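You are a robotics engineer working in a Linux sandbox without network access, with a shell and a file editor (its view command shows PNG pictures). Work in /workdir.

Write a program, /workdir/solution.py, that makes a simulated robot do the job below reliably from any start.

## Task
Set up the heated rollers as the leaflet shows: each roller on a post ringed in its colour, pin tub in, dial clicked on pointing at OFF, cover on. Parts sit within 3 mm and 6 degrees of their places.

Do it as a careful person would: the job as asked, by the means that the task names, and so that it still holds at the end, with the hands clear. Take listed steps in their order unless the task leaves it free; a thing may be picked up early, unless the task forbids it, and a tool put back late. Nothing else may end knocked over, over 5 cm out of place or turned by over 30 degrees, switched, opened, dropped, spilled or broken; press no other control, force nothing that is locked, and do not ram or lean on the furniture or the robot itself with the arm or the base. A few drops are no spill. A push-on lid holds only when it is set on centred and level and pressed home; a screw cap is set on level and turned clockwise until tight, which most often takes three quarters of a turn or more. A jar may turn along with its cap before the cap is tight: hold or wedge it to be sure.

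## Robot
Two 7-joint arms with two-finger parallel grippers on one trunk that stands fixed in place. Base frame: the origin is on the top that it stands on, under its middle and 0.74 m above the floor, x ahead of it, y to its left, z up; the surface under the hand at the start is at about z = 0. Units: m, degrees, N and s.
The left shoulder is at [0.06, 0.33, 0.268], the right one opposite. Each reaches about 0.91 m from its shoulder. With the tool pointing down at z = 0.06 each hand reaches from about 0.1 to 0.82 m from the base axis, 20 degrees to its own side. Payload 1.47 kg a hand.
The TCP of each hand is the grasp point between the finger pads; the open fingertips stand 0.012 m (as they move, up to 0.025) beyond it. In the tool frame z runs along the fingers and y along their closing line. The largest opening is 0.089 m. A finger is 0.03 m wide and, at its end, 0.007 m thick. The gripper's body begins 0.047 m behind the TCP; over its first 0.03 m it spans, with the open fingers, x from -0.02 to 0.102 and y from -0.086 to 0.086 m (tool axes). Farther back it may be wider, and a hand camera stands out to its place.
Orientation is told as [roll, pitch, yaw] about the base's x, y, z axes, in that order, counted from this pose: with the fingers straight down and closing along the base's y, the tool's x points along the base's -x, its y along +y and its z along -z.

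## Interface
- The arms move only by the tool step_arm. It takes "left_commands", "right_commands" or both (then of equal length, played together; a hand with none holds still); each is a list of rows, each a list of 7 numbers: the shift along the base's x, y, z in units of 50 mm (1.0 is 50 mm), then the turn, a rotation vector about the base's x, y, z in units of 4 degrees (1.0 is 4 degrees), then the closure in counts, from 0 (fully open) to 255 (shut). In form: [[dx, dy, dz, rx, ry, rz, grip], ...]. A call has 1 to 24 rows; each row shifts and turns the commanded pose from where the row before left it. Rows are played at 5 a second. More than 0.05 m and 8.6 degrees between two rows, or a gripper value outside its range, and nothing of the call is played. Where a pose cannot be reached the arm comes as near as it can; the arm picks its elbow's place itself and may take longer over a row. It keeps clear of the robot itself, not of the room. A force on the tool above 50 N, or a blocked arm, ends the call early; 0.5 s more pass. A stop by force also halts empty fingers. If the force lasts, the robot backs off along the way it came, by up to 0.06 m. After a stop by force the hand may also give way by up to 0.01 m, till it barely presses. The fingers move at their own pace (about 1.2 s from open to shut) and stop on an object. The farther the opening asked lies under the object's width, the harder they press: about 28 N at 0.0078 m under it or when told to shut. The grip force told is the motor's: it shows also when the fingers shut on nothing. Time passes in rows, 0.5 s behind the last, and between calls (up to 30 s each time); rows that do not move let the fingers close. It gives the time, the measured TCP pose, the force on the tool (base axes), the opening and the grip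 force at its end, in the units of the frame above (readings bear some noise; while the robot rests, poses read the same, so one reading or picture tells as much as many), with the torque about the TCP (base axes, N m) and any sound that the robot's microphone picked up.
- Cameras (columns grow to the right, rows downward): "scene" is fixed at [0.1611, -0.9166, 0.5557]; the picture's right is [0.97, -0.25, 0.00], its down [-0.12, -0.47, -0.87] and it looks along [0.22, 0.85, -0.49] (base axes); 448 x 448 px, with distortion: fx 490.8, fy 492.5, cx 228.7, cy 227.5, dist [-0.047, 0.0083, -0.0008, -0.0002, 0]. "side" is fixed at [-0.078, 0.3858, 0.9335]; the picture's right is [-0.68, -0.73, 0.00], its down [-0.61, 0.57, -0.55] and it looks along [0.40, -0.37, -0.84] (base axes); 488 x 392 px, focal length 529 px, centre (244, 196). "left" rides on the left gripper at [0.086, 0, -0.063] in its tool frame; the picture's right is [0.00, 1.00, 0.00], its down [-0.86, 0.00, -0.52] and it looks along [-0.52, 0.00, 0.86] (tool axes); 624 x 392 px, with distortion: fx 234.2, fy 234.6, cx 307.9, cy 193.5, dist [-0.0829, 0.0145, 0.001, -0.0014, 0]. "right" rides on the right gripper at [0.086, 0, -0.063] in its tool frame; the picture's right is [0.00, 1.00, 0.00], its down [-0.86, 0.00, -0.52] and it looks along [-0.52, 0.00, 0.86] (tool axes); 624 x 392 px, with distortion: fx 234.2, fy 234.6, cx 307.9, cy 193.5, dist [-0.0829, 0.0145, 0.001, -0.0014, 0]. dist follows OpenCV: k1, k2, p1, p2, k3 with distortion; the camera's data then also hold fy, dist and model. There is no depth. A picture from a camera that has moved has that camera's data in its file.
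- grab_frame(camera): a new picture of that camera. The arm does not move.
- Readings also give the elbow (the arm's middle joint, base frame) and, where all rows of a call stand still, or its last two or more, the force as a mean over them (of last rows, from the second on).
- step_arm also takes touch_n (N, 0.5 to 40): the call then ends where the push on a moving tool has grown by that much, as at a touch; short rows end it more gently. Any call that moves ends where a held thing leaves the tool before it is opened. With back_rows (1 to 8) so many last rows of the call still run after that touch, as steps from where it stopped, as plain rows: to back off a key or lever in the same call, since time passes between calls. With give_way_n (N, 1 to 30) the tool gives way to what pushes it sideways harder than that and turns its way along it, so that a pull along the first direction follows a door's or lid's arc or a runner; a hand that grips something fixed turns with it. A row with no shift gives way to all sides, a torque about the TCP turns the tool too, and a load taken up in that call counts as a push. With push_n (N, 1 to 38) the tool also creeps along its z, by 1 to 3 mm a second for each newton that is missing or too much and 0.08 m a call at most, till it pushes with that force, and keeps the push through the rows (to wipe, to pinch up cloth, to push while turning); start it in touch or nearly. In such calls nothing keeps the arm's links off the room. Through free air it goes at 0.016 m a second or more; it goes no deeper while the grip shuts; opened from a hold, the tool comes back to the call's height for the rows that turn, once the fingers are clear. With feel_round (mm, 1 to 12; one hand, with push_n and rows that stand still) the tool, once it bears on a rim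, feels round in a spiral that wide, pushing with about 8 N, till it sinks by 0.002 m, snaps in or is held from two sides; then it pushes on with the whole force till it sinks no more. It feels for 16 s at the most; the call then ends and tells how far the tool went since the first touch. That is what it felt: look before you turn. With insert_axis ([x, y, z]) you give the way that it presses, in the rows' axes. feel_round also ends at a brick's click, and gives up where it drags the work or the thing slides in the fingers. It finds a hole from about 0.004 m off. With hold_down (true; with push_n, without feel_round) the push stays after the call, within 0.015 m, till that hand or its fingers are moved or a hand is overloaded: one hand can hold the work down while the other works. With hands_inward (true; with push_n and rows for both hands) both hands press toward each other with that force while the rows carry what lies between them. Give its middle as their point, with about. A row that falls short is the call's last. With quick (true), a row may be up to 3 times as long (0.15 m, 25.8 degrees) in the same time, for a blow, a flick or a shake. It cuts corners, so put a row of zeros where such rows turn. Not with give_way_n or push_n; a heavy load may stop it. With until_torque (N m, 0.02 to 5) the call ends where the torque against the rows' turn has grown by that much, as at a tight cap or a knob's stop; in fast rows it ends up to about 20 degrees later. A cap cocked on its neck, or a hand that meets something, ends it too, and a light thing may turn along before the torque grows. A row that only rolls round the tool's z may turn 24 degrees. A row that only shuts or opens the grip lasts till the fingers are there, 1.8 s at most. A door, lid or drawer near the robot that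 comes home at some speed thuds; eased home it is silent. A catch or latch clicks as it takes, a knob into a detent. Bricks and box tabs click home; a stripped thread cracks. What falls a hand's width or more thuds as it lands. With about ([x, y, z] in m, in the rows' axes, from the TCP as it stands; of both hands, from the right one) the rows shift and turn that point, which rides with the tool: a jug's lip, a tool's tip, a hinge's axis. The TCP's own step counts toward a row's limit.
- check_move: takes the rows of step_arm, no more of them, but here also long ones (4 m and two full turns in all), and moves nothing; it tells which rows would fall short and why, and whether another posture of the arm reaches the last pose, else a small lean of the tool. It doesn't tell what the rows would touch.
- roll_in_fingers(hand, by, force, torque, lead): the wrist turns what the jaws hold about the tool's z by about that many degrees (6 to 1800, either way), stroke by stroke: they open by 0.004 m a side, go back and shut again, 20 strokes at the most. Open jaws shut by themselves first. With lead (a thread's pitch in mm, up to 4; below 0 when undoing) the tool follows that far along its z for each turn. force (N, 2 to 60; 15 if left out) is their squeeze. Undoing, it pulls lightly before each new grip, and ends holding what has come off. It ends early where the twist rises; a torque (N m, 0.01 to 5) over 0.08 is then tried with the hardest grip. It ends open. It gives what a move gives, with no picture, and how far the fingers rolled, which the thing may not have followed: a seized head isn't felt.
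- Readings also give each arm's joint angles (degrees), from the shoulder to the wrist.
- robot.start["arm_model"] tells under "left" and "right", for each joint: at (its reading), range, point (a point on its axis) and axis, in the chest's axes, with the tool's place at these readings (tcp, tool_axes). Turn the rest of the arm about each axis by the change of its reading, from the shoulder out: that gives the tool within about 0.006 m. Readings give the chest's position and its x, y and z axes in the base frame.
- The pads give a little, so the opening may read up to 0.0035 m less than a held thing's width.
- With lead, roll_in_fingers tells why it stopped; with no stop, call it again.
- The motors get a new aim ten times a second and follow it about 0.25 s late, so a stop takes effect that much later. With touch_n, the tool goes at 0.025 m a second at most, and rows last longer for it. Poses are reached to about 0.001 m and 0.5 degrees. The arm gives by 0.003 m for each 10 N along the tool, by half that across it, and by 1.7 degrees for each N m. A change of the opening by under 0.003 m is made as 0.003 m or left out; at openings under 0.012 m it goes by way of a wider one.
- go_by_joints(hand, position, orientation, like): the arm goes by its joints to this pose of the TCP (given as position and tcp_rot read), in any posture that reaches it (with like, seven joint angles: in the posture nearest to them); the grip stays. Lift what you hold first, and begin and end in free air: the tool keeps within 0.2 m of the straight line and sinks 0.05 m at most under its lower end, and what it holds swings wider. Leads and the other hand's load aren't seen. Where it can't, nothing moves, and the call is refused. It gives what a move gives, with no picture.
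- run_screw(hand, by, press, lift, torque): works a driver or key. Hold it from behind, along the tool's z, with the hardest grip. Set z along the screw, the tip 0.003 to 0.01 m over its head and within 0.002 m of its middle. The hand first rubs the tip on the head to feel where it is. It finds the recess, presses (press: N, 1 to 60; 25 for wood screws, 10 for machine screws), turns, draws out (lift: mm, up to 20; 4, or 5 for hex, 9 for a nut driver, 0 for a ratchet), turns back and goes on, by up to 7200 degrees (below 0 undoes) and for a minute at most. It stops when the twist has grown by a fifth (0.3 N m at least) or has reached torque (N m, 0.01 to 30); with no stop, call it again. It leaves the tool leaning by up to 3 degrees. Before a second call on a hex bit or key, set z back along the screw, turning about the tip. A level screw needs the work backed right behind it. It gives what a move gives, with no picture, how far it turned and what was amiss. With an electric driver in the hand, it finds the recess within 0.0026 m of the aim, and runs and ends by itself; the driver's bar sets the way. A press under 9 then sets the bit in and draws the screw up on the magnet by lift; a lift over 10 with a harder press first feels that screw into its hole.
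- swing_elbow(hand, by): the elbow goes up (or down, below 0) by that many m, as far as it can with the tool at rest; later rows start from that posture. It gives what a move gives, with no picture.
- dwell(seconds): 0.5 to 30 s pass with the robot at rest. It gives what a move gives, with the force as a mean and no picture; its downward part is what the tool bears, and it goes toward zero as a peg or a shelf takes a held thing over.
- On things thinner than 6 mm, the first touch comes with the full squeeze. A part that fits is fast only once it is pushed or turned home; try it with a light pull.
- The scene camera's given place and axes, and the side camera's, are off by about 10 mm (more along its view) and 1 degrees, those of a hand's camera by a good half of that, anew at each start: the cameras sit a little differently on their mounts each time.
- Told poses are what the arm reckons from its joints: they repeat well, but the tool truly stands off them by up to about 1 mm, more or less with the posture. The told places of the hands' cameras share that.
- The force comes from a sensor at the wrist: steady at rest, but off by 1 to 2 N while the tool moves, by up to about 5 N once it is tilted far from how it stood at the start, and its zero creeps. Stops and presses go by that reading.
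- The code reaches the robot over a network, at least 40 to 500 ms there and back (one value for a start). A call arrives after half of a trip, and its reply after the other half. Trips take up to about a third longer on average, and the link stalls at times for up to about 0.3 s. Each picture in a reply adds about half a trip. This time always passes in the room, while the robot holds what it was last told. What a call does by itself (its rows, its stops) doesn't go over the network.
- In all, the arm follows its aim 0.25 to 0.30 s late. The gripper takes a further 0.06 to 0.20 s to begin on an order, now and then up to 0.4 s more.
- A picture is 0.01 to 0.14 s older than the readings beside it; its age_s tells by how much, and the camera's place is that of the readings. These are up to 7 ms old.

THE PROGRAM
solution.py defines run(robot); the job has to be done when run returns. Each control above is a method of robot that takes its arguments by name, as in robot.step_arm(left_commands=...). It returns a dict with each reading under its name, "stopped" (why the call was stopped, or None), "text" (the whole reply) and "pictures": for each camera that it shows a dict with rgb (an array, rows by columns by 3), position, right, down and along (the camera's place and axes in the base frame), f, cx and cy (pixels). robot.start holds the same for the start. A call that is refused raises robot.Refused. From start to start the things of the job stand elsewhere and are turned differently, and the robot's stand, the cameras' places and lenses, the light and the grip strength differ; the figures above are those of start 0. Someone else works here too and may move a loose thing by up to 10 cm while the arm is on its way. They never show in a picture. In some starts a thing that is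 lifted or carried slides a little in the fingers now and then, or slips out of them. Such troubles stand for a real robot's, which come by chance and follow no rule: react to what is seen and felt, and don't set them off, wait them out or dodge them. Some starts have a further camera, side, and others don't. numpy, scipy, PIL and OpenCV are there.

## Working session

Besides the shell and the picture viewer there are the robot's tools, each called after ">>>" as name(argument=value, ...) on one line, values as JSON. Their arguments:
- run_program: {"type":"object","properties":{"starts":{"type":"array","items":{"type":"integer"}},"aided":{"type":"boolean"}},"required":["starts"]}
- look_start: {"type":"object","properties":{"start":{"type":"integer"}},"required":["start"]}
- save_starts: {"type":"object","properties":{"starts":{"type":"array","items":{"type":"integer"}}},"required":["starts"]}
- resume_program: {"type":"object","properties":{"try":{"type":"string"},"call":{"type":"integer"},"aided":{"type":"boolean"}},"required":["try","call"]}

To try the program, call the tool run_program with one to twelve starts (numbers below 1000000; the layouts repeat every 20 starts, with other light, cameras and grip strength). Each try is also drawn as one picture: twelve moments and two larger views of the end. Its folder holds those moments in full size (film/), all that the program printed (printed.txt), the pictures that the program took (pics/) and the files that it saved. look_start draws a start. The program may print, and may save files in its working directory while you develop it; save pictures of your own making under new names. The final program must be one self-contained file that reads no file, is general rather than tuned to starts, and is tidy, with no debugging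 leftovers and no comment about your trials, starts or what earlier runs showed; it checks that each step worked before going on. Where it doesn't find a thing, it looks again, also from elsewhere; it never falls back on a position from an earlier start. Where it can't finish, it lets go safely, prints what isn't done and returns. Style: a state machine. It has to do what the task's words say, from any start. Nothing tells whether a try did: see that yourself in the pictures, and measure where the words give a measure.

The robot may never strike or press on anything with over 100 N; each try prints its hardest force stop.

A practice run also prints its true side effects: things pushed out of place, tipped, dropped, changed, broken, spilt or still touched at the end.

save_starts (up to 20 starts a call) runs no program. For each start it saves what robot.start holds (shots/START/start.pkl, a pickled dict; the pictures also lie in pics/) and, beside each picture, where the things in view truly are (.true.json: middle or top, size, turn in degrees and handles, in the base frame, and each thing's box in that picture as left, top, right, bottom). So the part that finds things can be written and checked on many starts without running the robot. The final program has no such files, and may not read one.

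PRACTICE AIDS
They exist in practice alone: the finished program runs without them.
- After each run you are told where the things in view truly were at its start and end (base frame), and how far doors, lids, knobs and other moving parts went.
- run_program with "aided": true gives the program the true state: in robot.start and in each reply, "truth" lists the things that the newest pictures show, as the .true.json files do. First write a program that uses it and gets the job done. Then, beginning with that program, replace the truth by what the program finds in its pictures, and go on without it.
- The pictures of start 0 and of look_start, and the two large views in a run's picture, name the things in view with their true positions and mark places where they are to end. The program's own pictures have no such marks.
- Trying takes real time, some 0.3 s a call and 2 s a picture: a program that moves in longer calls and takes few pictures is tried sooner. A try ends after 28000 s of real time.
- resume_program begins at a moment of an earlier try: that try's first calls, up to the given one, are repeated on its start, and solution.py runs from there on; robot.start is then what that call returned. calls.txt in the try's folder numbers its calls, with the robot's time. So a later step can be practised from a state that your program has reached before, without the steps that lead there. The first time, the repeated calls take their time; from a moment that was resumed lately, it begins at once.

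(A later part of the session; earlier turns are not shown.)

```bash
cd /workdir/dev; cat src/60_arm.py src/75_plan.py
```

```text
# ---------------------------------------------------------------- the arms

ROW_SHIFT, ROW_TURN, MOST_ROWS = 0.05, np.radians(4), 24
CAMERA_MOUNT = Pose((0.086, 0, -0.063), turn(Y_AXIS * np.radians(-31.1)) @ turn(UP * np.pi / 2))

# Balls that cover the hand, as x, y, z and radius in the tool frame, and the radii of those along the arm.
HAND_BALLS = np.array([[0, 0, -0.145, 0.05], [0, 0.035, -0.075, 0.045], [0, -0.035, -0.075, 0.045],
                       [0, 0.035, -0.01, 0.035], [0, -0.035, -0.01, 0.035], [0.087, 0, -0.065, 0.028],
                       [-0.045, 0, -0.11, 0.032]])
ARM_RADII = np.array([0.055, 0.065, 0.075, 0.06, 0.055, 0.052, 0.052, 0.052, 0.06, 0.05, 0.045])
MAST = Cylinder(Pose(), 0.065, 0, 0.9)

# The column under a shoulder as radii and heights, and the space round it that either arm refuses to enter.
COLUMN = [(0.064, 0, 0.012), (0.05, 0, 0.21), (0.07, 0.2, 0.33)]
OWN_KEEP_OUT = [(0.082, 0, 0.11), (0.066, 0.11, 0.2), (0.07, 0.2, 0.33)]
OTHER_KEEP_OUT = [(0.098, 0, 0.17), (0.133, 0.17, 0.34)]
UPPER_ARM, FOREARM, WRIST = slice(0, 3), slice(3, 6), slice(8, 11)


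class Trouble(Exception):
    """A step did not work out."""


class Chain:
    """One arm's kinematics, for many postures at once."""

    def __init__(self, start, side):
        model = start["arm_model"][side]
        chest = Pose(start["chest position"], np.transpose(start["chest axes"]))
        self.given, self.limits = np.radians(model["at"]), np.radians(model["range"])
        self.points, self.axes = chest.at(model["point"]), unit(model["axis"]) @ chest.R.T
        self.tool = chest @ Pose(model["tcp"], Rotation.from_matrix(np.transpose(model["tool_axes"])).as_matrix())
        self.shoulder = self.points[0]

    def forward(self, q):
        """The tool's places and axes, and the joints' places and axes."""
        R, shift = np.tile(np.eye(3), (len(q), 1, 1)), np.zeros((len(q), 3))
        joints, axes = np.empty((2, len(q), 7, 3))
        for j, angle in enumerate((q - self.given).T[..., None, None]):
            joints[:, j], axes[:, j] = R @ self.points[j] + shift, R @ self.axes[j]
            cross = np.cross(np.eye(3), self.axes[j])
            R = R @ (np.eye(3) + np.sin(angle) * cross + (1 - np.cos(angle)) * (cross @ cross))
            shift = joints[:, j] - R @ self.points[j]
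        return R @ self.tool.p + shift, R @ self.tool.R, joints, axes

    def pose(self, q):
        p, R = self.forward(q[None])[:2]
        return Pose(p[0], R[0])

    def reach(self, q, p, R, rounds, held_joints=()):
        """The postures that the least joint motion takes from q to these tool poses, and which got there."""
        q = q.copy()
        for _ in range(rounds):
            place, axes_now, joints, axes = self.forward(q)
            spin = Rotation.from_matrix(R @ axes_now.transpose(0, 2, 1)).as_rotvec()
            error = np.c_[p - place, 0.3 * spin]
            J = np.concatenate([np.cross(axes, place[:, None] - joints), 0.3 * axes], 2)
            J[:, list(held_joints)] = 0
            step = (J @ np.linalg.solve(J.transpose(0, 2, 1) @ J + 1e-4 * np.eye(6), error[..., None]))[..., 0]
            q += step / np.maximum(1, np.abs(step).max(1, keepdims=True) / 0.5)
        return q, np.linalg.norm(error, axis=1) < 5e-4

    def postures(self, p, R):
        """Several postures for each tool pose: which pose each belongs to, and the postures."""
        wrists = ((0, 70), (90, 40), (-90, 40), (180, -50))
        seeds = np.radians([[0, -10, swivel, 120, *wrist, 0] for swivel in (0, -30, 30, -60, 60) for wrist in wrists])
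        owner = np.repeat(np.arange(len(p)), len(seeds))
        q, p, R = np.tile(seeds, (len(p), 1)), p[owner], R[owner]
        for _ in range(2):
            place, axes = self.forward(q)[:2]
            now, wanted = place - self.shoulder, p - 0.2 * R[:, :, 2] - self.shoulder
            q[:, 0] += self.axes[0, 2] * (np.arctan2(wanted[:, 1], wanted[:, 0]) - np.arctan2(now[:, 1], now[:, 0]))
        place, axes, _, joint_axes = self.forward(q)
        q[:, 6] = np.arctan2((np.cross(axes[:, :, 0], R[:, :, 0]) * joint_axes[:, 6]).sum(1),
                             (axes[:, :, 0] * R[:, :, 0]).sum(1))
        q, there = self.reach(q, p, R, 16, held_joints=[2])
        q[:, ::2] = (q[:, ::2] + np.pi) % (2 * np.pi) - np.pi
        there &= self.play(q) > 0
        return owner[there], q[there]

    def play(self, q):
        """How far the postures stay from the joints' limits, less a reserve."""
        return np.minimum(q - self.limits[:, 0], self.limits[:, 1] - q).min(1) - np.radians(6)

    def strain(self, q):
        """A cost that is lowest with the elbow up and bent, the wrist unflipped and all joints far from their limits."""
        return (0.6 * np.abs(q[:, 2]) + 0.25 * np.abs(q[:, 4]) + 4 * np.maximum(0, 0.25 - self.play(q))
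                + 1.5 * np.maximum(0, 0.35 - np.abs(q[:, 5])) + np.maximum(0, -q[:, 1] - 0.9)
                + 3 * np.maximum(0, 1.05 - q[:, 3]) + 0.6 * (q[:, 5] < 0))

    def balls(self, q, hand_balls=HAND_BALLS):
        """The middles of the balls along the arm and of those on the hand."""
        p, R, joints, axes = self.forward(q)
        upper_end, elbow, wrist = joints[:, 2], joints[:, 3], joints[:, 4]
        back = axes[:, 4] * np.sign(self.axes[4] @ (self.points[3] - self.points[4]))
        forearm = [wrist + back * length for length in (0.24, 0.18, 0.12, 0.06, 0)]
        arm = [0.35 * self.shoulder + 0.65 * upper_end, upper_end, elbow, (elbow + forearm[0]) / 2, *forearm,
               p - 0.247 * R[:, :, 2], p - 0.2 * R[:, :, 2]]
        return np.stack(arm, 1), p[:, None] + hand_balls[:, :3] @ R.transpose(0, 2, 1)

    def room(self, q, solids, hand_balls=None):
        """The least gap from the arm to the solids and to itself; with hand_balls, the hand's gap counts too."""
        carried = HAND_BALLS if hand_balls is None else hand_balls
        arm, hand = self.balls(q, carried)

        def gap(first, first_radii, second, second_radii):
            apart = np.linalg.norm(first[:, :, None] - second[:, None], axis=-1)
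            return (apart - first_radii[:, None] - second_radii).min((1, 2))

        gaps = [(distances(solids, arm, 0.14) - ARM_RADII).min(1),
                gap(hand, carried[:, 3], arm[:, :FOREARM.stop], ARM_RADII[:FOREARM.stop]),
                gap(arm[:, WRIST], ARM_RADII[WRIST], arm[:, UPPER_ARM], ARM_RADII[UPPER_ARM])]
        if hand_balls is not None:
            gaps.append((distances(solids, hand, 0.12) - carried[:, 3]).min(1))
        return np.min(gaps, 0)

    def follow(self, q, shift, solids):
        """The postures after a straight shift of the tool, and the least gap on the way (-1 where it fails)."""
        p, R = self.forward(q)[:2]
        gap = self.room(q, solids)
        for share in np.linspace(0, 1, int(np.abs(shift).max() / 0.04) + 2)[1:]:
            q, there = self.reach(q, p + share * shift, R, 4)
            gap = np.minimum(gap, np.where(there & (self.play(q) > 0), self.room(q, solids), -1))
        return q, gap

    def swing_gap(self, start, end, solids, hand_balls):
        """The least gap on the way by the joints from start to end, forgiving what is tight at the ends already."""
        gaps = self.room(np.linspace(start, end, int(np.abs(end - start).max() / 0.06) + 3), solids, hand_balls)
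        return gaps.min() + max(0, 0.015 - min(gaps[0], gaps[-1]))

    def stages(self, start, end, loaded):
        """Postures along the way by the joints, so close that the tool goes nearly straight between them
        and, with a load, tilts no more between them than at them."""
        way = np.linspace(start, end, 31)
        p, R = self.forward(way)[:2]
        tilts = np.degrees(np.arccos(np.clip(-R[:, 2, 2], -1, 1)))
        stray = np.linalg.norm(p[:, None] - np.linspace(p[0], p[-1], 30), axis=2).min(1).max()
        if loaded and tilts.max() > max(tilts[0], tilts[-1]) + 2:
            middle = way[tilts.argmax()]
        elif stray > 0.15 or p[:, 2].min() < min(p[0, 2], p[-1, 2]) - 0.035:
            middle = max(way[[15, 10, 20]], key=lambda q: min(abs(q[5]), 0.3))
        else:
            return [end]
        return self.stages(start, middle, loaded) + self.stages(middle, end, loaded)

    def routes(self, start, end, solids, hand_balls):
        """Lists of postures that lead from start to end with room to spare, the shortest first."""
        def raised(share, wrist_from=None):
            q = start + share * (end - start)
            wrist = (0, np.radians(80), q[6]) if wrist_from is None else wrist_from[4:]
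            return np.r_[q[0], np.radians([-12, 0, 112]), wrist]

        for stops in ([], [raised(0.5)], [raised(0)], [raised(1)], [raised(0), raised(1)], [raised(0, start)],
                      [raised(1, end)], [raised(0, start), raised(1, end)], [raised(0.5, start), raised(0.5, end)],
                      [raised(0, start), raised(0, end), raised(1, end)]):
            legs = list(zip([start] + stops, stops + [end]))
            if all(self.swing_gap(a, b, solids, hand_balls) > 0.01 for a, b in legs):
                yield [q for a, b in legs for q in self.stages(a, b, len(hand_balls) > len(HAND_BALLS))]


class Arm:
    """One arm of the robot with its gripper and camera, and its newest readings."""

    def __init__(self, robot, side):
        self.robot, self.side = robot, side
        self.chain = Chain(robot.start, side)
        self.camera = None
        self.closure, self.heard = 0, ""
        self.read(robot.start)

    def read(self, reply):
        angles = reply[self.side + "_tcp_rot"]
        self.pose = Pose(reply[self.side + "_position"],
                         Rotation.from_euler("xyz", angles, degrees=True).as_matrix() @ TOOL_DOWN)
        self.posture = np.radians(reply[self.side + "_joint angles"])
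        self.opening = reply[self.side + "_gripper_width"]
        self.stopped = reply.get("stopped")
        self.heard += str(reply.get("heard", ""))

    def column(self, shape=COLUMN):
        return [Cylinder(Pose(self.chain.shoulder * (1, 1, 0)), *sizes) for sizes in shape]

    def links(self, margin=0):
        arm, hand = self.chain.balls(self.posture[None])
        radii = np.r_[ARM_RADII, HAND_BALLS[:, 3]] + margin
        return [Cylinder(Pose(middle), r, -r, r) for middle, r in zip(np.r_[arm[0], hand[0]], radii)]

    def row(self, step):
        return [*map(float, np.r_[step[:3] / ROW_SHIFT, step[3:] / ROW_TURN]), self.closure]

    def rows(self, goal, pace):
        step = self.pose.step_to(goal)
        count = np.ceil(max(np.linalg.norm(step[:3]) / pace, np.linalg.norm(step[3:]) / np.radians(6), 1))
        count = int(min(count, MOST_ROWS))
        return [self.row(step / count)] * count

    def play(self, rows, **options):
        try:
            self.read(self.robot.step_arm(**{self.side + "_commands": rows}, **options))
        except self.robot.Refused as refusal:
            raise Trouble(f"a move was refused: {refusal}")

    def stay(self, count=1, **options):
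        self.play([[0, 0, 0, 0, 0, 0, self.closure]] * count, **options)

    def can_move(self, *goals):
        """Whether the robot would take the tool through these poses."""
        rows = [self.row(start.step_to(end) / 4) for start, end in zip((self.pose,) + goals, goals) for _ in range(4)]
        return f"{self.side} hand would fall short" not in self.robot.check_move(**{self.side + "_commands": rows})

    def move(self, goal, pace=0.03):
        """Go straight through free air."""
        self.play(self.rows(goal, pace))
        if self.stopped or np.linalg.norm(self.pose.p - goal.p) > 0.008:
            raise Trouble(f"the {self.side} hand did not arrive ({self.stopped})")

    def feel(self, goal, newtons, pace=0.004):
        """Go straight and slowly, till something is touched. Tells whether it was."""
        self.play(self.rows(goal, pace), touch_n=newtons)
        return bool(self.stopped)

    def grip(self, opening):
        self.closure = int(np.clip(round(255 * (1 - opening / FULL_OPENING)), 0, 255))
        self.stay()

    def go(self, posture, tool):
        """One stretch by the joints. Tells whether the robot took it."""
        angles = Rotation.from_matrix(tool.R @ TOOL_DOWN).as_euler("xyz", degrees=True)
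        try:
            self.read(self.robot.go_by_joints(hand=self.side, position=tool.p.tolist(), orientation=angles.tolist(),
                                              like=np.degrees(posture).tolist()))
        except self.robot.Refused:
            return False
        if self.stopped:
            raise Trouble(f"the {self.side} arm was stopped on its way ({self.stopped})")
        return True

    def swing(self, posture, tool, solids, hand_balls):
        """Go by the joints to a posture and its tool pose. Tells whether a way was open."""
        for _ in range(3):
            start = self.posture
            for route in self.chain.routes(start, posture, solids, hand_balls):
                if all(self.go(q, self.chain.pose(q)) for q in route[:-1]) and self.go(posture, tool):
                    return True
                if self.posture is not start:
                    break
            else:
                break
        return False

    def swing_to_any(self, tools, solids, hand_balls=HAND_BALLS):
        """Go to the handiest of these tool poses. Tells whether one could be reached."""
        p, R = np.array([tool.p for tool in tools]), np.array([tool.R for tool in tools])
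        owner, q = self.chain.postures(p, R)
        if not len(q):
            return False
        cost = self.chain.strain(q) + 0.3 * np.abs(q - self.posture).max(1) + 3 * (1 + R[owner, 2, 2])
        cost[self.chain.room(q, solids, hand_balls) < 0.02] = np.inf
        best = np.unique(cost.round(3), return_index=True)[1][:5]
        return any(self.swing(q[i], tools[owner[i]], solids, hand_balls) for i in best if cost[i] < np.inf)

    def look(self, solids=()):
        self.stay()
        picture = self.robot.grab_frame(camera=self.side)["pictures"][self.side]
        self.camera = self.camera or Camera(neutral_gain([picture]))
        return View(picture, self.camera, self.pose, self.opening, solids)


def view_poses(eye, target, headings):
    """Tool poses that put the camera at eye, looking at target, with the picture's top toward each heading."""
    along = unit(np.subtract(target, eye))
    poses = []
    for heading in headings:
        right = unit(np.cross(along, [np.cos(heading), np.sin(heading), 0]))
        poses.append(Pose(eye, np.c_[right, np.cross(along, right), along]) @ CAMERA_MOUNT.inverse())
    return poses


# ---------------------------------------------------------------- planning

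ROLLS = [Pose(R=turn(UP * np.radians(15 * k))) for k in range(24)]
ALL_HEADINGS = np.radians(np.arange(0, 360, 30))
SLACK, HOVER, CLEAR_HEIGHT = 0.010, 0.05, 0.155


@lru_cache(maxsize=None)
def holds(kind):
    """The ways to hold such a part, the surest first: each a cost and the tool's pose in the part's frame."""
    tip, found = tip_reach(kind.width), []
    line = np.outer(np.arange(kind.grip_low + 0.0005, kind.height, 0.001), UP)
    body = np.concatenate([solid.skin(0.008) for solid in kind.solids(Pose())])
    for tilt in range(-135, 181, 15):
        R = turn(Y_AXIS * np.radians(tilt)) @ TOOL_DOWN
        sine, cosine = np.abs(R[[0, 2], 2])
        # The shallower bites let the pads' corners pass the axis of a lying part and yet stay off the table.
        dips = [kind.radius - 0.0035] * int(sine > 0.4) + [0.0055] * int(sine > 0.8)
        for dip, bite in [(1, 0.010)] + [(dip, (dip - 0.016 * cosine) / sine) for dip in dips]:
            ways = []
            for anchor in line[::-1]:
                hold = Pose(anchor + R[:, 2] * (bite - tip), R)
                x, _, z = hold.local(line).T
                touching = line[(np.abs(x) < 0.013) & (z < tip - 0.002) & (z > tip - 0.038), 2]
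                lowest = hold.at(UP * tip)[2] - 0.016 * sine
                if (len(touching) >= 6 and (abs(tilt) >= 90 or lowest > kind.grip_low + 0.003)
                        and distances(PALM_SOLIDS, hold.local(body)).min() > 0.006):
                    depth = kind.height - touching.mean()
                    ways.append((abs(tilt) / 30 + 0.7 * (tilt < 0) + 0.1 * max(0, 20 - len(touching))
                                 + 20 * max(0, depth - 0.010) + 0.7 * (dip < 0.006), hold))
            found += sorted(ways, key=lambda way: way[0])[:1] + ways[len(ways) // 2:][:len(ways) > 20]
    return sorted(found, key=lambda way: way[0])


def load_balls(kind, hold):
    """The hand's balls together with some that cover the part in it."""
    solid = kind.solids(hold.inverse())[0]
    half = solid.half if isinstance(solid, Box) else solid.half[[0, 0, 1]]
    counts = np.ceil(half / half.min()).astype(int)
    middles = solid.pose.at(grid(*[(2 * np.arange(n) + 1 - n) * h / n for h, n in zip(half, counts)]))
    return np.r_[HAND_BALLS, np.c_[middles, np.full(len(middles), 1.3 * half.min())]]


def hover_over(tool):
    """The tool drawn back from a part, upward and square to the fingers' closing line."""
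    across = tool.R[:, 1]
    return tool.shifted(HOVER * unit(UP - across * across[2]))


def raised(tool, kind=None, hold=None):
    """The tool lifted till neither the hand nor the part that it holds can meet the parts on the table."""
    points = [gripper_skin(50)] + [solid.corners() for solid in (kind.solids(hold.inverse()) if kind else [])]
    return tool.shifted(UP * max(0, CLEAR_HEIGHT - tool.at(np.concatenate(points))[:, 2].min()))


def end_view_poses(part, screens):
    """Yields lists of tool poses from which the camera sees an end of the part, the best views first."""
    ends = [(part.pose.at(UP * z), sign * part.pose.axis) for sign, z in ((1, part.kind.height), (-1, 0))]
    for distance, lift in ((0.26, 0.9), (0.33, 0.8), (0.3, 1.4)):
        for end, outward in (end for end in ends if end[1][2] > -0.3):
            eyes = [end + distance * unit(outward + lift * UP + aside * np.cross(UP, outward)) for aside in (0, 0.5, -0.5)]
            eyes = [eye for eye in eyes if not any(crosses(solid, end[None], eye, 0.004)[0] for solid in screens)]
            if eyes:
                yield [tool for eye in eyes for tool in view_poses(eye, end, ALL_HEADINGS)]


class Contact:
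    """The tool's pose where it takes or leaves a part, and the pose and the posture high above it."""

    def __init__(self, tool, top, posture, cost):
        self.tool, self.top, self.posture, self.cost = tool, top, posture, cost


class Plan:
    """An arm takes the part at the contact, with the tool at hold in the part's frame, and brings it to the goal."""

    def __init__(self, part, arm, hold, contact, goal, cost):
        self.part, self.arm, self.hold, self.contact, self.goal, self.cost = part, arm, hold, contact, goal, cost


class Planner:
    """Finds how to move one part among everything else."""

    def __init__(self, world, part, robot_parts, shunned):
        """robot_parts tells for each arm what of the robot is in its way; shunned, which tool poses have failed."""
        self.world, self.part, self.kind, self.robot_parts, self.shunned = world, part, part.kind, robot_parts, shunned
        self.floor = [TABLE] + world.boards + heater_solids(world.heater)[:1]
        self.solids = world.furnishings + heater_solids(world.heater)[1:] + world.part_solids(part) + [BACK_WALL]
        width = round(self.kind.width * 1000)
        closed = gripper_skin(width)
        self.skin = np.r_[gripper_skin(width + round(SLACK * 1000)), closed[closed[:, 2] > 0.015]]

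    def open_above(self, pose):
        """Whether no loose part lies over this pose or in it."""
        others = [solid for other in self.world.parts if other is not self.part and not other.seat for solid in other.solids()]
        return distances(others, pose.at(self.kind.core) + np.arange(0, 0.1, 0.01)[:, None, None] * UP).min() > 0

    def hand_room(self, tool, arm):
        """The least gap round the hand on its way down to the tool pose; -1 if it comes too near the floor."""
        if abs(tool.R[2, 1]) > 0.42 or tool.axis[2] > 0.1:
            return -1
        if any(np.linalg.norm(tool.step_to(failed) / np.repeat([0.02, 0.4], 3)) < 1 for failed in self.shunned[arm]):
            return -1
        skin = tool.at(self.skin)
        if distances(self.floor, skin[skin[:, 2] < BODY_TOP + 0.003]).min(initial=1) < 0.0023:
            return -1
        back = hover_over(tool).p - tool.p
        gap = 0.012
        for shift in (0 * back, 0.4 * back, back, back + 0.05 * UP, back + 0.1 * UP):
            if gap > 0:
                gap = min(gap, distances(self.solids + self.robot_parts[arm], skin + shift, 0.012).min())
        return gap

    def contacts(self, arm, hold, pose, rolls):
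        """The best contact for each of these rolls of the hold about the part at this pose."""
        tools = [pose @ ROLLS[roll] @ hold for roll in rolls]
        gaps = np.array([self.hand_room(tool, arm) for tool in tools])
        usable = np.flatnonzero(gaps > 0.002)
        if not len(usable):
            return {}
        owner, q = arm.chain.postures(np.array([tools[i].p for i in usable]), np.array([tools[i].R for i in usable]))
        if not len(q):
            return {}
        owner = usable[owner]
        hovers = [hover_over(tool) for tool in tools]
        tops = {i: raised(hovers[i], self.kind, hold) for i in usable}
        solids = self.solids + self.robot_parts[arm] + self.floor
        strain = arm.chain.strain(q)
        q, low_gap = arm.chain.follow(q, np.array([hovers[i].p - tools[i].p for i in owner]), solids)
        q, high_gap = arm.chain.follow(q, np.array([tops[i].p - hovers[i].p for i in owner]), solids)
        gap = np.minimum(low_gap, high_gap)
        cost = (np.maximum(strain, arm.chain.strain(q)) + 2 * (1 - gaps[owner] / 0.012) ** 2 + 2 * ramp(gap, 0.03, 0)
                + 0.1 * np.abs(q - arm.posture).max(1))
        found = {}
        for k in np.argsort(cost):
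            if gap[k] > 0.005:
                found.setdefault(rolls[owner[k]], Contact(tools[owner[k]], tops[owner[k]], q[k], cost[k]))
        return found

    def plan(self, arms, goals):
        """The best way to take the part and bring it to one of the goals; None if there is none."""
        if not self.open_above(self.part.pose):
            return None
        goals, best = [goal for goal in goals if self.open_above(goal.pose)], None
        for hold_cost, hold in holds(self.kind):
            if best and best.cost < hold_cost + 1.2:
                break
            for arm in arms:
                takes = self.contacts(arm, hold, self.part.pose, self.kind.grips)
                for goal in goals if takes else ():
                    leaves = self.contacts(arm, hold, goal.pose, self.kind.grips)
                    pairs = [(hold_cost + take.cost + leaves[(roll + k) % 24].cost, roll)
                             for roll, take in takes.items() for k in self.kind.alike if (roll + k) % 24 in leaves]
                    if pairs:
                        cost, roll = min(pairs)
                        if not best or cost < best.cost:
                            best = Plan(self.part, arm, ROLLS[roll] @ hold, takes[roll], goal, cost)
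                        break
                if best and best.cost < hold_cost + 2:
                    break
        return best
```

```bash
cd /workdir/dev; cat src/80_job.py
```

```text
# ---------------------------------------------------------------- the job

MOST_STEPS, MOST_TROUBLES, MOST_INSERTIONS = 500, 14, 3
OVER_ROLLERS, ARMS_APART = 0.128, 0.04
ANY_PART = Box(Pose(), (0, -1, 0), (0.7, 1, 0.125))
SLIDES = grid(span(0.009, 0.001), [0], span(0.009, 0.001), [0], np.radians(span(18, 1.5)), [0])


class Job:
    """The state machine. Each state is a method that returns the next one; Trouble in any leads to recover."""

    def __init__(self, robot):
        self.arms = [Arm(robot, "right"), Arm(robot, "left")]
        self.world = World()
        self.arm, self.plan, self.doubtful, self.holding = self.arms[0], None, None, False
        self.shunned = {arm: [] for arm in self.arms}
        self.surveys, self.troubles, self.insertions = 0, 0, 0
        self.inspected = self.confused = False

    def run(self):
        state = self.clear_table_top
        for _ in range(MOST_STEPS):
            try:
                state = state()
            except Trouble as trouble:
                print(f"{state.__name__}: {trouble}")
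                log('TROUBLE', trouble)
                self.troubles += 1
                state = self.recover if self.troubles <= MOST_TROUBLES + 3 * self.holding else None
            if not state:
                break
        self.finish()

    # ---- moving and looking

    def other(self, arm):
        return self.arms[self.arms[0] is arm]

    def stand(self, arm):
        """The robot's fixed parts, as wide as this arm has to keep off them."""
        return [MAST] + arm.column(OWN_KEEP_OUT) + self.other(arm).column(OTHER_KEEP_OUT)

    def obstacles(self, arm, things=ANY_CLUTTER):
        return self.stand(arm) + self.other(arm).links(ARMS_APART) + [TABLE, BACK_WALL, ANY_PART] + things

    def planner(self, part):
        return Planner(self.world, part, {arm: self.stand(arm) for arm in self.arms}, self.shunned)

    def look(self):
        arm, other = self.arm, self.other(self.arm)
        return arm.look([MAST] + arm.column() + arm.links()[:FOREARM.stop] + other.column() + other.links())

    def look_from(self, eye, target, headings=ALL_HEADINGS):
        """A list with the view from there; an empty one if the camera can't get there."""
        reached = self.arm.swing_to_any(view_poses(eye, target, headings), self.obstacles(self.arm))
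        return [self.look()] if reached else []

    def park(self, arm):
        place = np.array([0.33, 0.55 * np.sign(arm.chain.shoulder[1]), 0.36])
        tools = [Pose(place, roll.R @ TOOL_DOWN) for roll in ROLLS[::3]]
        if np.linalg.norm(arm.pose.p - place) > 0.02 and not arm.swing_to_any(tools, self.obstacles(arm)):
            raise Trouble(f"the {arm.side} arm finds no way aside")

    def use(self, arm):
        self.park(self.other(arm))
        self.arm = arm

    def withdraw(self):
        """Lift the hand, with what it holds, clear of everything on the table."""
        load = (self.plan.part.kind, self.plan.hold) if self.holding else ()
        if raised(self.arm.pose, *load).p[2] > self.arm.pose.p[2] + 0.003:
            self.arm.move(hover_over(self.arm.pose), 0.012)
            self.arm.move(raised(self.arm.pose, *load))

    def reach_over(self, contact, things, hand_balls):
        """Swing to the top of a contact. Tells whether the robot would go down from there; if not, it is shunned."""
        arm = self.arm
        if (arm.swing(contact.posture, contact.top, self.obstacles(arm, things), hand_balls)
                and arm.can_move(hover_over(contact.tool), contact.tool)):
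            return True
        self.shunned[arm].append(contact.tool)
        log('SHUN')
        return False

    def view_heater(self):
        """Look at the heater from all round and learn where it is; the first time, also how the camera sits."""
        arm, world, shift = self.arm, self.world, 0.4 * self.surveys
        side = np.sign(arm.chain.shoulder[1])
        eye = np.array([0.33, 0.05 * side, 0.46]) + 0.06 * np.sin([shift, 2 * shift, 0])
        views = self.look_from(eye, (0.31, 0, 0), np.radians([180, 170, 190, 0]))
        if not views:
            raise Trouble("there is no way to look at the heater")
        screens = [solid for part in world.parts if part.seat and part.kind is not COVER for solid in part.solids()]
        guesses = [pose for pose in (world.heater, spot_heater(views)) if pose]
        if not guesses:
            raise Trouble("the heater is not to be seen")
        pose = guesses[-1]
        if arm.camera.calibrated:
            fits = [fit_heater(guess, views, FLAT_SPREAD, screens) for guess in guesses]
            pose = max(fits, key=lambda fit: fit.support).pose
        for angle in side * (np.radians(135 + 90 * np.arange(4)) + shift):
            eye = pose.p + 0.07 * np.array([np.cos(angle), np.sin(angle), 0]) + 0.33 * UP
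            views += self.look_from(eye, pose.p + 0.04 * UP, angle + np.radians([0, -15, 15, -30, 30]))
        if arm.camera.calibrated:
            fit = fit_heater(pose, views, FLAT_SPREAD, screens)
        else:
            fit = calibrate(arm.camera, views, pose)
            if fit.support < 0.7 or len(views) < 3:
                arm.camera = None
                raise Trouble("the pictures of the heater do not agree")
        log('heater', fit.pose.p, fit.pose.R[:2, 0], fit.support, arm.camera.correction)
        if fit.support > 0.4:
            world.place_heater(fit.pose)
        return views

    def view_side(self):
        """Look over this arm's half of the table, from other places each time."""
        side, views = np.sign(self.arm.chain.shoulder[1]), []
        middle = np.array([0.33, (0.30, 0.38, 0.24)[self.surveys % 3] * side, 0])
        for offset in circle(4) @ turn(UP * 0.5 * self.surveys) * (0.17, 0.24 * side, 0):
            views += self.look_from(middle + offset + 0.40 * UP, middle + 0.3 * offset)
        return views

    # ---- the part in the hand

    def still_held(self):
        return abs(self.arm.opening - self.plan.part.kind.width) < 0.0045

    def measure_hold(self):
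        """Learn from a new view how the part sits in the fingers; it may have slid. Gives the view."""
        plan, kind, view = self.plan, self.plan.part.kind, self.look()
        if not self.still_held():
            raise Trouble(f"the {kind.name} has slipped out")
        pose, pads = view.tool @ plan.hold.inverse(), plan.hold @ Pose(UP * 0.012)
        firm = Fit(pose, kind.outlines, [view], [8e-4, 0.001, 4e-4, 0.003, 0.008, 0.003], pivot=pads)
        slides = SLIDES[np.abs(SLIDES[:, [2, 4]]).max(1) < 1e-6] if kind is COVER else SLIDES
        slid = search(firm.pose, kind.outlines, [view], slides, pivot=pads)
        spread = np.maximum(np.ptp(slides, axis=0) / 12, [0, 6e-4, 4e-4, 0.003, 0.003, 0.003])
        slid = Fit(slid, kind.outlines, [view], spread, (), (3, 2, 2), pads)
        pose = slid.pose if slid.hits.sum() > firm.hits.sum() + 0.12 * firm.expected.sum() else firm.pose
        for name, fit in (('firm', firm), ('slid', slid)):
            d = (view.tool.inverse() @ fit.pose @ pads), plan.hold.inverse() @ pads
            d = d[1].step_to(d[0])
            log('hold', name, '*' * (fit.pose is pose), fit.hits, fit.expected, (d[:3] * 1000).round(1), np.degrees(d[3:]).round(1))
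        if kind is DIAL:
            marked = DIAL.find_mark(pose, [view], ())
            log('mark', marked and np.degrees(pose.step_to(marked)[3:]))
            pose = marked or pose
        plan.hold = pose.inverse() @ view.tool
        if kind.top_evidence(pose, [view], ()) < -0.8:
            raise Trouble(f"the {kind.name} is held upside down")
        return view

    def measure_heater(self, view):
        """Learn from the view exactly where the heater is. Tells whether it is about where it was."""
        held = self.plan.part.kind.solids(view.tool @ self.plan.hold.inverse())
        screens = self.world.part_solids(self.plan.part) + held * (self.plan.part.kind is not COVER)
        fit = fit_heater(self.world.heater, [view], [0.002, 0.002, 4e-4, 1e-3, 1e-3, 0.005], screens)
        d = self.world.heater.step_to(fit.pose)
        log('heater sup %.2f' % fit.support, fit.expected, d[:3] * 1000, np.degrees(d[3:]))
        if fit.support > 0.4:
            self.world.place_heater(fit.pose)
        return fit.support > 0.25 or fit.expected.sum() < 40

    def tool_over_goal(self, height):
        return (self.world.heater @ self.plan.goal.seat).shifted(UP * height) @ self.plan.hold

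    def height_over_goal(self):
        return self.arm.pose.p[2] - self.tool_over_goal(0).p[2]

    def nearest_arms(self, part):
        return sorted(self.arms, key=lambda arm: np.linalg.norm(arm.chain.shoulder - part.pose.p))

    def plan_for(self, parts, goals):
        """A plan that brings one of these parts to one of its goals, or None."""
        for part in parts:
            plan = self.planner(part).plan(self.nearest_arms(part), goals(part))
            if plan:
                h = plan.hold
                log('PLAN', part.kind.name, part.pose.p, 'tilt %.0f' % part.pose.tilt, plan.arm.side, 'phi %.0f' % (np.sign(h.R[2, 0] + 1e-6) * degrees_between(-h.axis, UP)), 'cost %.1f' % plan.cost, 'seat' if plan.goal.seat else plan.goal.pose.p)
                return plan
        return None

    # ---- states

    def clear_table_top(self):
        for arm in self.arms:
            if arm.pose.p[2] < 0.33:
                arm.move(arm.pose.shifted(UP * (0.33 - arm.pose.p[2])))
        return self.survey

    def survey(self):
        """Find the heater, what sits on it, and everything else on the table."""
        world, views = self.world, []
        try:
            for arm in sorted(self.arms, key=lambda arm: arm is not self.arm):
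                self.use(arm)
                new_camera = arm.camera is None
                own = self.view_heater() if new_camera or not views else []
                own += self.view_side()
                if new_camera:
                    world.place_heater(calibrate(arm.camera, own, world.heater).pose)
                views += own
        finally:
            self.surveys += 1
        world.forget_loose()
        world.check_seats(views)
        world.find_loose(views)
        self.inspected, self.confused = True, False
        return self.choose

    def inspect(self):
        """See from all round that what was put on the heater sits right."""
        self.inspected = self.world.check_seats(self.view_heater())
        if not self.inspected:
            raise Trouble("something does not sit right on the heater")
        return self.choose

    def choose(self):
        """Plan the next move: a part to its seat, else to a handier place, else a neighbour out of its way."""
        world = self.world
        kind = next((kind for kind in KINDS if world.seat_goals(kind)), None)
        if kind in (COVER, None) and not self.inspected:
            return self.inspect
        if not kind:
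            return None
        parts = sorted(world.loose(kind), key=lambda part: part.pose.tilt)
        if not parts:
            raise Trouble(f"no {kind.name} is to be seen")
        self.plan = self.plan_for([part for part in parts if part.sure], lambda part: world.seat_goals(kind))
        if not self.plan and not all(part.sure for part in parts):
            self.doubtful = next(part for part in parts if not part.sure)
            return self.examine
        self.plan = (self.plan or self.plan_for(parts, lambda part: world.spot_goals(part, False))
                     or self.plan_for(parts, lambda part: world.spot_goals(part, True))
                     or self.plan_for(world.neighbours(parts), lambda part: world.spot_goals(part, part.pose.tilt > 60)))
        if not self.plan:
            for failed in self.shunned.values():
                failed.clear()
            raise Trouble(f"no {kind.name} can be reached")
        return self.approach

    def examine(self):
        """Look at the ends of a part whose top has not been seen yet, till it is clear which way up it is."""
        part, kind, screens, views = self.doubtful, self.doubtful.kind, self.world.screens(self.doubtful), []
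        self.use(self.nearest_arms(part)[0])
        for tools in end_view_poses(part, screens):
            if self.arm.swing_to_any(tools, self.obstacles(self.arm, self.world.solids())):
                views.append(self.look())
                fits = [refit_part(kind, way, views, screens) for way in kind.ways_up(part.pose)]
                evidence = [kind.top_evidence(fit.pose, views, screens) for fit in fits]
                log('examine', np.round(evidence, 2), [round(fit.support, 2) for fit in fits])
                if fits[np.argmax(evidence)].support > 0.4:
                    part.pose = fits[np.argmax(evidence)].pose
                    if max(evidence) > 0.5:
                        break
        part.sure = True
        return self.choose

    def approach(self):
        """Bring the open hand over the part and see exactly where it is."""
        plan, part, kind, arm = self.plan, self.plan.part, self.plan.part.kind, self.plan.arm
        self.use(arm)
        arm.grip(kind.width + SLACK)
        if not self.reach_over(plan.contact, self.world.solids(), HAND_BALLS):
            return self.choose
        arm.move(hover_over(plan.contact.tool))
        view, screens = self.look(), self.world.screens(part)
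        fit = refit_part(kind, part.pose, [view], screens)
        d = part.pose.step_to(fit.pose)
        evidence = kind.top_evidence(fit.pose, [view], screens)
        log('refit sup %.2f' % fit.support, fit.expected, d[:3] * 1000, np.degrees(d[3:]), 'ev %.1f' % evidence)
        if fit.support < 0.4:
            raise Trouble(f"the {kind.name} is no longer where it was")
        if evidence < -0.6:
            part.pose = kind.ways_up(fit.pose)[-1]
            self.withdraw()
            return self.choose
        part.pose = fit.pose
        marked = kind is DIAL and DIAL.find_mark(fit.pose, [view], screens)
        if marked:
            log('mark', np.degrees(fit.pose.step_to(marked)[3:]))
            plan.hold, part.pose = marked.inverse() @ fit.pose @ plan.hold, marked
        return self.grasp

    def grasp(self):
        arm, kind = self.arm, self.plan.part.kind
        tool = self.plan.part.pose @ self.plan.hold
        self.inspected = self.inspected and kind is COVER
        arm.move(hover_over(tool))
        arm.feel(tool, 4)
        if np.linalg.norm(arm.pose.p - tool.p) > 0.0025:
            self.shunned[arm].append(tool)
            raise Trouble(f"the fingers met something on their way to the {kind.name}")
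        arm.grip(0)
        if not self.still_held():
            self.shunned[arm].append(tool)
            raise Trouble(f"the fingers did not close on the {kind.name}")
        self.holding, self.insertions, arm.heard = True, 0, ""
        self.withdraw()
        return self.carry

    def carry(self):
        plan, arm, kind = self.plan, self.arm, self.plan.part.kind
        contacts = self.planner(plan.part).contacts(arm, plan.hold, plan.goal.pose, kind.alike)
        for roll, contact in list(contacts.items())[:8]:
            if self.reach_over(contact, self.world.solids(plan.part), load_balls(kind, plan.hold)):
                plan.hold = ROLLS[roll] @ plan.hold
                return self.align if plan.goal.seat else self.set_aside
        raise Trouble(f"there is no way to carry the {kind.name}")

    def align(self):
        """Come down over the seat in steps, each time seeing where the part and the heater are."""
        kind, seat = self.plan.part.kind, self.plan.goal.seat
        heights = (OVER_ROLLERS - seat.p[2], kind.mouth + 0.008)
        for height in heights[min(self.insertions, 1):]:
            self.arm.move(self.tool_over_goal(height), 0.015)
            if not self.measure_heater(self.measure_hold()) and height == heights[0]:
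                raise Trouble("the heater is no longer where it was")
        self.arm.move(self.tool_over_goal(kind.mouth + 0.005))
        return self.insert

    def insert(self):
        """Lower the part by touch till it is home; if it catches on a rim, feel round for the way in."""
        arm, kind = self.arm, self.plan.part.kind
        self.insertions += 1
        self.inspected = False
        if not arm.feel(self.tool_over_goal(max(0.001, kind.mouth - 0.010)), 12, 0.0015):
            arm.feel(self.tool_over_goal(-0.002), 8, 0.003)
        log('height', self.height_over_goal())
        if self.height_over_goal() > 0.004:
            arm.stay(3, push_n=10, feel_round=5, insert_axis=[0, 0, -1])
            log('height', self.height_over_goal())
        if self.height_over_goal() < 0.004:
            return self.click if kind is DIAL else self.release
        arm.move(arm.pose.shifted(UP * (kind.mouth + 0.008 - self.height_over_goal())), 0.004)
        if self.insertions == MOST_INSERTIONS:
            raise Trouble(f"the {kind.name} does not go home")
        return self.align

    def click(self):
        """Push the dial on till it is heard to snap; if it slides in the fingers instead, press it with their tips."""
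        arm = self.arm
        if "snap" not in arm.heard:
            arm.feel(self.tool_over_goal(-0.010), 25, 0.001)
        if "snap" not in arm.heard:
            arm.grip(DIAL.width + SLACK)
            self.holding = False
            arm.move(arm.pose.shifted(0.025 * UP), 0.012)
            arm.grip(0)
            lowest = arm.pose.at([np.clip(-0.3 * arm.pose.R[2, 0], -0.015, 0.015), 0, tip_reach(0)])
            tool = arm.pose.shifted((self.world.heater @ self.plan.goal.seat).at(UP * DIAL.height) - lowest)
            for newtons in (30, 40):
                if "snap" not in arm.heard:
                    arm.move(tool.shifted(0.008 * UP), 0.006)
                    arm.feel(tool.shifted(-0.016 * UP), newtons, 0.001)
            arm.move(tool.shifted(0.008 * UP), 0.006)
        self.world.dial_clicked = "snap" in arm.heard
        if not self.world.dial_clicked:
            arm.grip(DIAL.width + SLACK)
            raise Trouble("the dial does not click on")
        return self.release

    def set_aside(self):
        plan, arm = self.plan, self.arm
        arm.move(hover_over(plan.goal.pose @ plan.hold))
        self.measure_hold()
        tool = plan.goal.pose @ plan.hold
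        arm.move(hover_over(tool))
        arm.feel(tool.shifted(-0.003 * UP), 3)
        return self.release

    def release(self):
        part, goal = self.plan.part, self.plan.goal
        self.arm.grip(part.kind.width + SLACK)
        self.holding = False
        part.seat, part.pose = goal.seat, self.world.heater @ goal.seat if goal.seat else goal.pose
        self.withdraw()
        if self.confused:
            return self.survey
        return self.inspect if goal.seat and not self.world.is_seated(part, [self.look()]) else self.choose

    def recover(self):
        """Get the hand empty and clear of the table, then look everything over."""
        arm, self.confused = self.arm, True
        arm.stay(3)
        self.holding = self.holding and self.still_held()
        if not self.holding and self.plan:
            arm.grip(max(arm.opening, self.plan.part.kind.width + SLACK))
        self.withdraw()
        return self.put_back if self.holding else self.survey

    def put_back(self):
        """Find a free place for the part in the hand."""
        plan, world = self.plan, self.world
        planner = self.planner(plan.part)
        for goal in world.spot_goals(plan.part, False) + world.spot_goals(plan.part, True) + [plan.part]:
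            if planner.contacts(self.arm, plan.hold, goal.pose, plan.part.kind.alike):
                plan.goal = goal
                return self.carry
        raise Trouble(f"there is no place for the {plan.part.kind.name}")

    # ---- the end

    def let_go(self):
        if self.holding:
            self.arm.feel(self.arm.pose.shifted(-UP * self.arm.pose.p[2]), 4, 0.015)
            self.arm.grip(self.plan.part.kind.width + SLACK)
            self.holding = False
        self.withdraw()

    def finish(self):
        """Set down what is still in the hand, take the hands away and tell what is left to do."""
        for step in [self.let_go] + [partial(self.park, arm) for arm in self.arms]:
            try:
                step()
            except Trouble as trouble:
                print(f"finish: {trouble}")
        left = [kind.name for kind in KINDS for seat in kind.seats if self.world.is_free(seat)]
        print("Not done: " + ", ".join(left) if left else "The heated rollers are set up.")


def run(robot):
    Job(robot).run()
```

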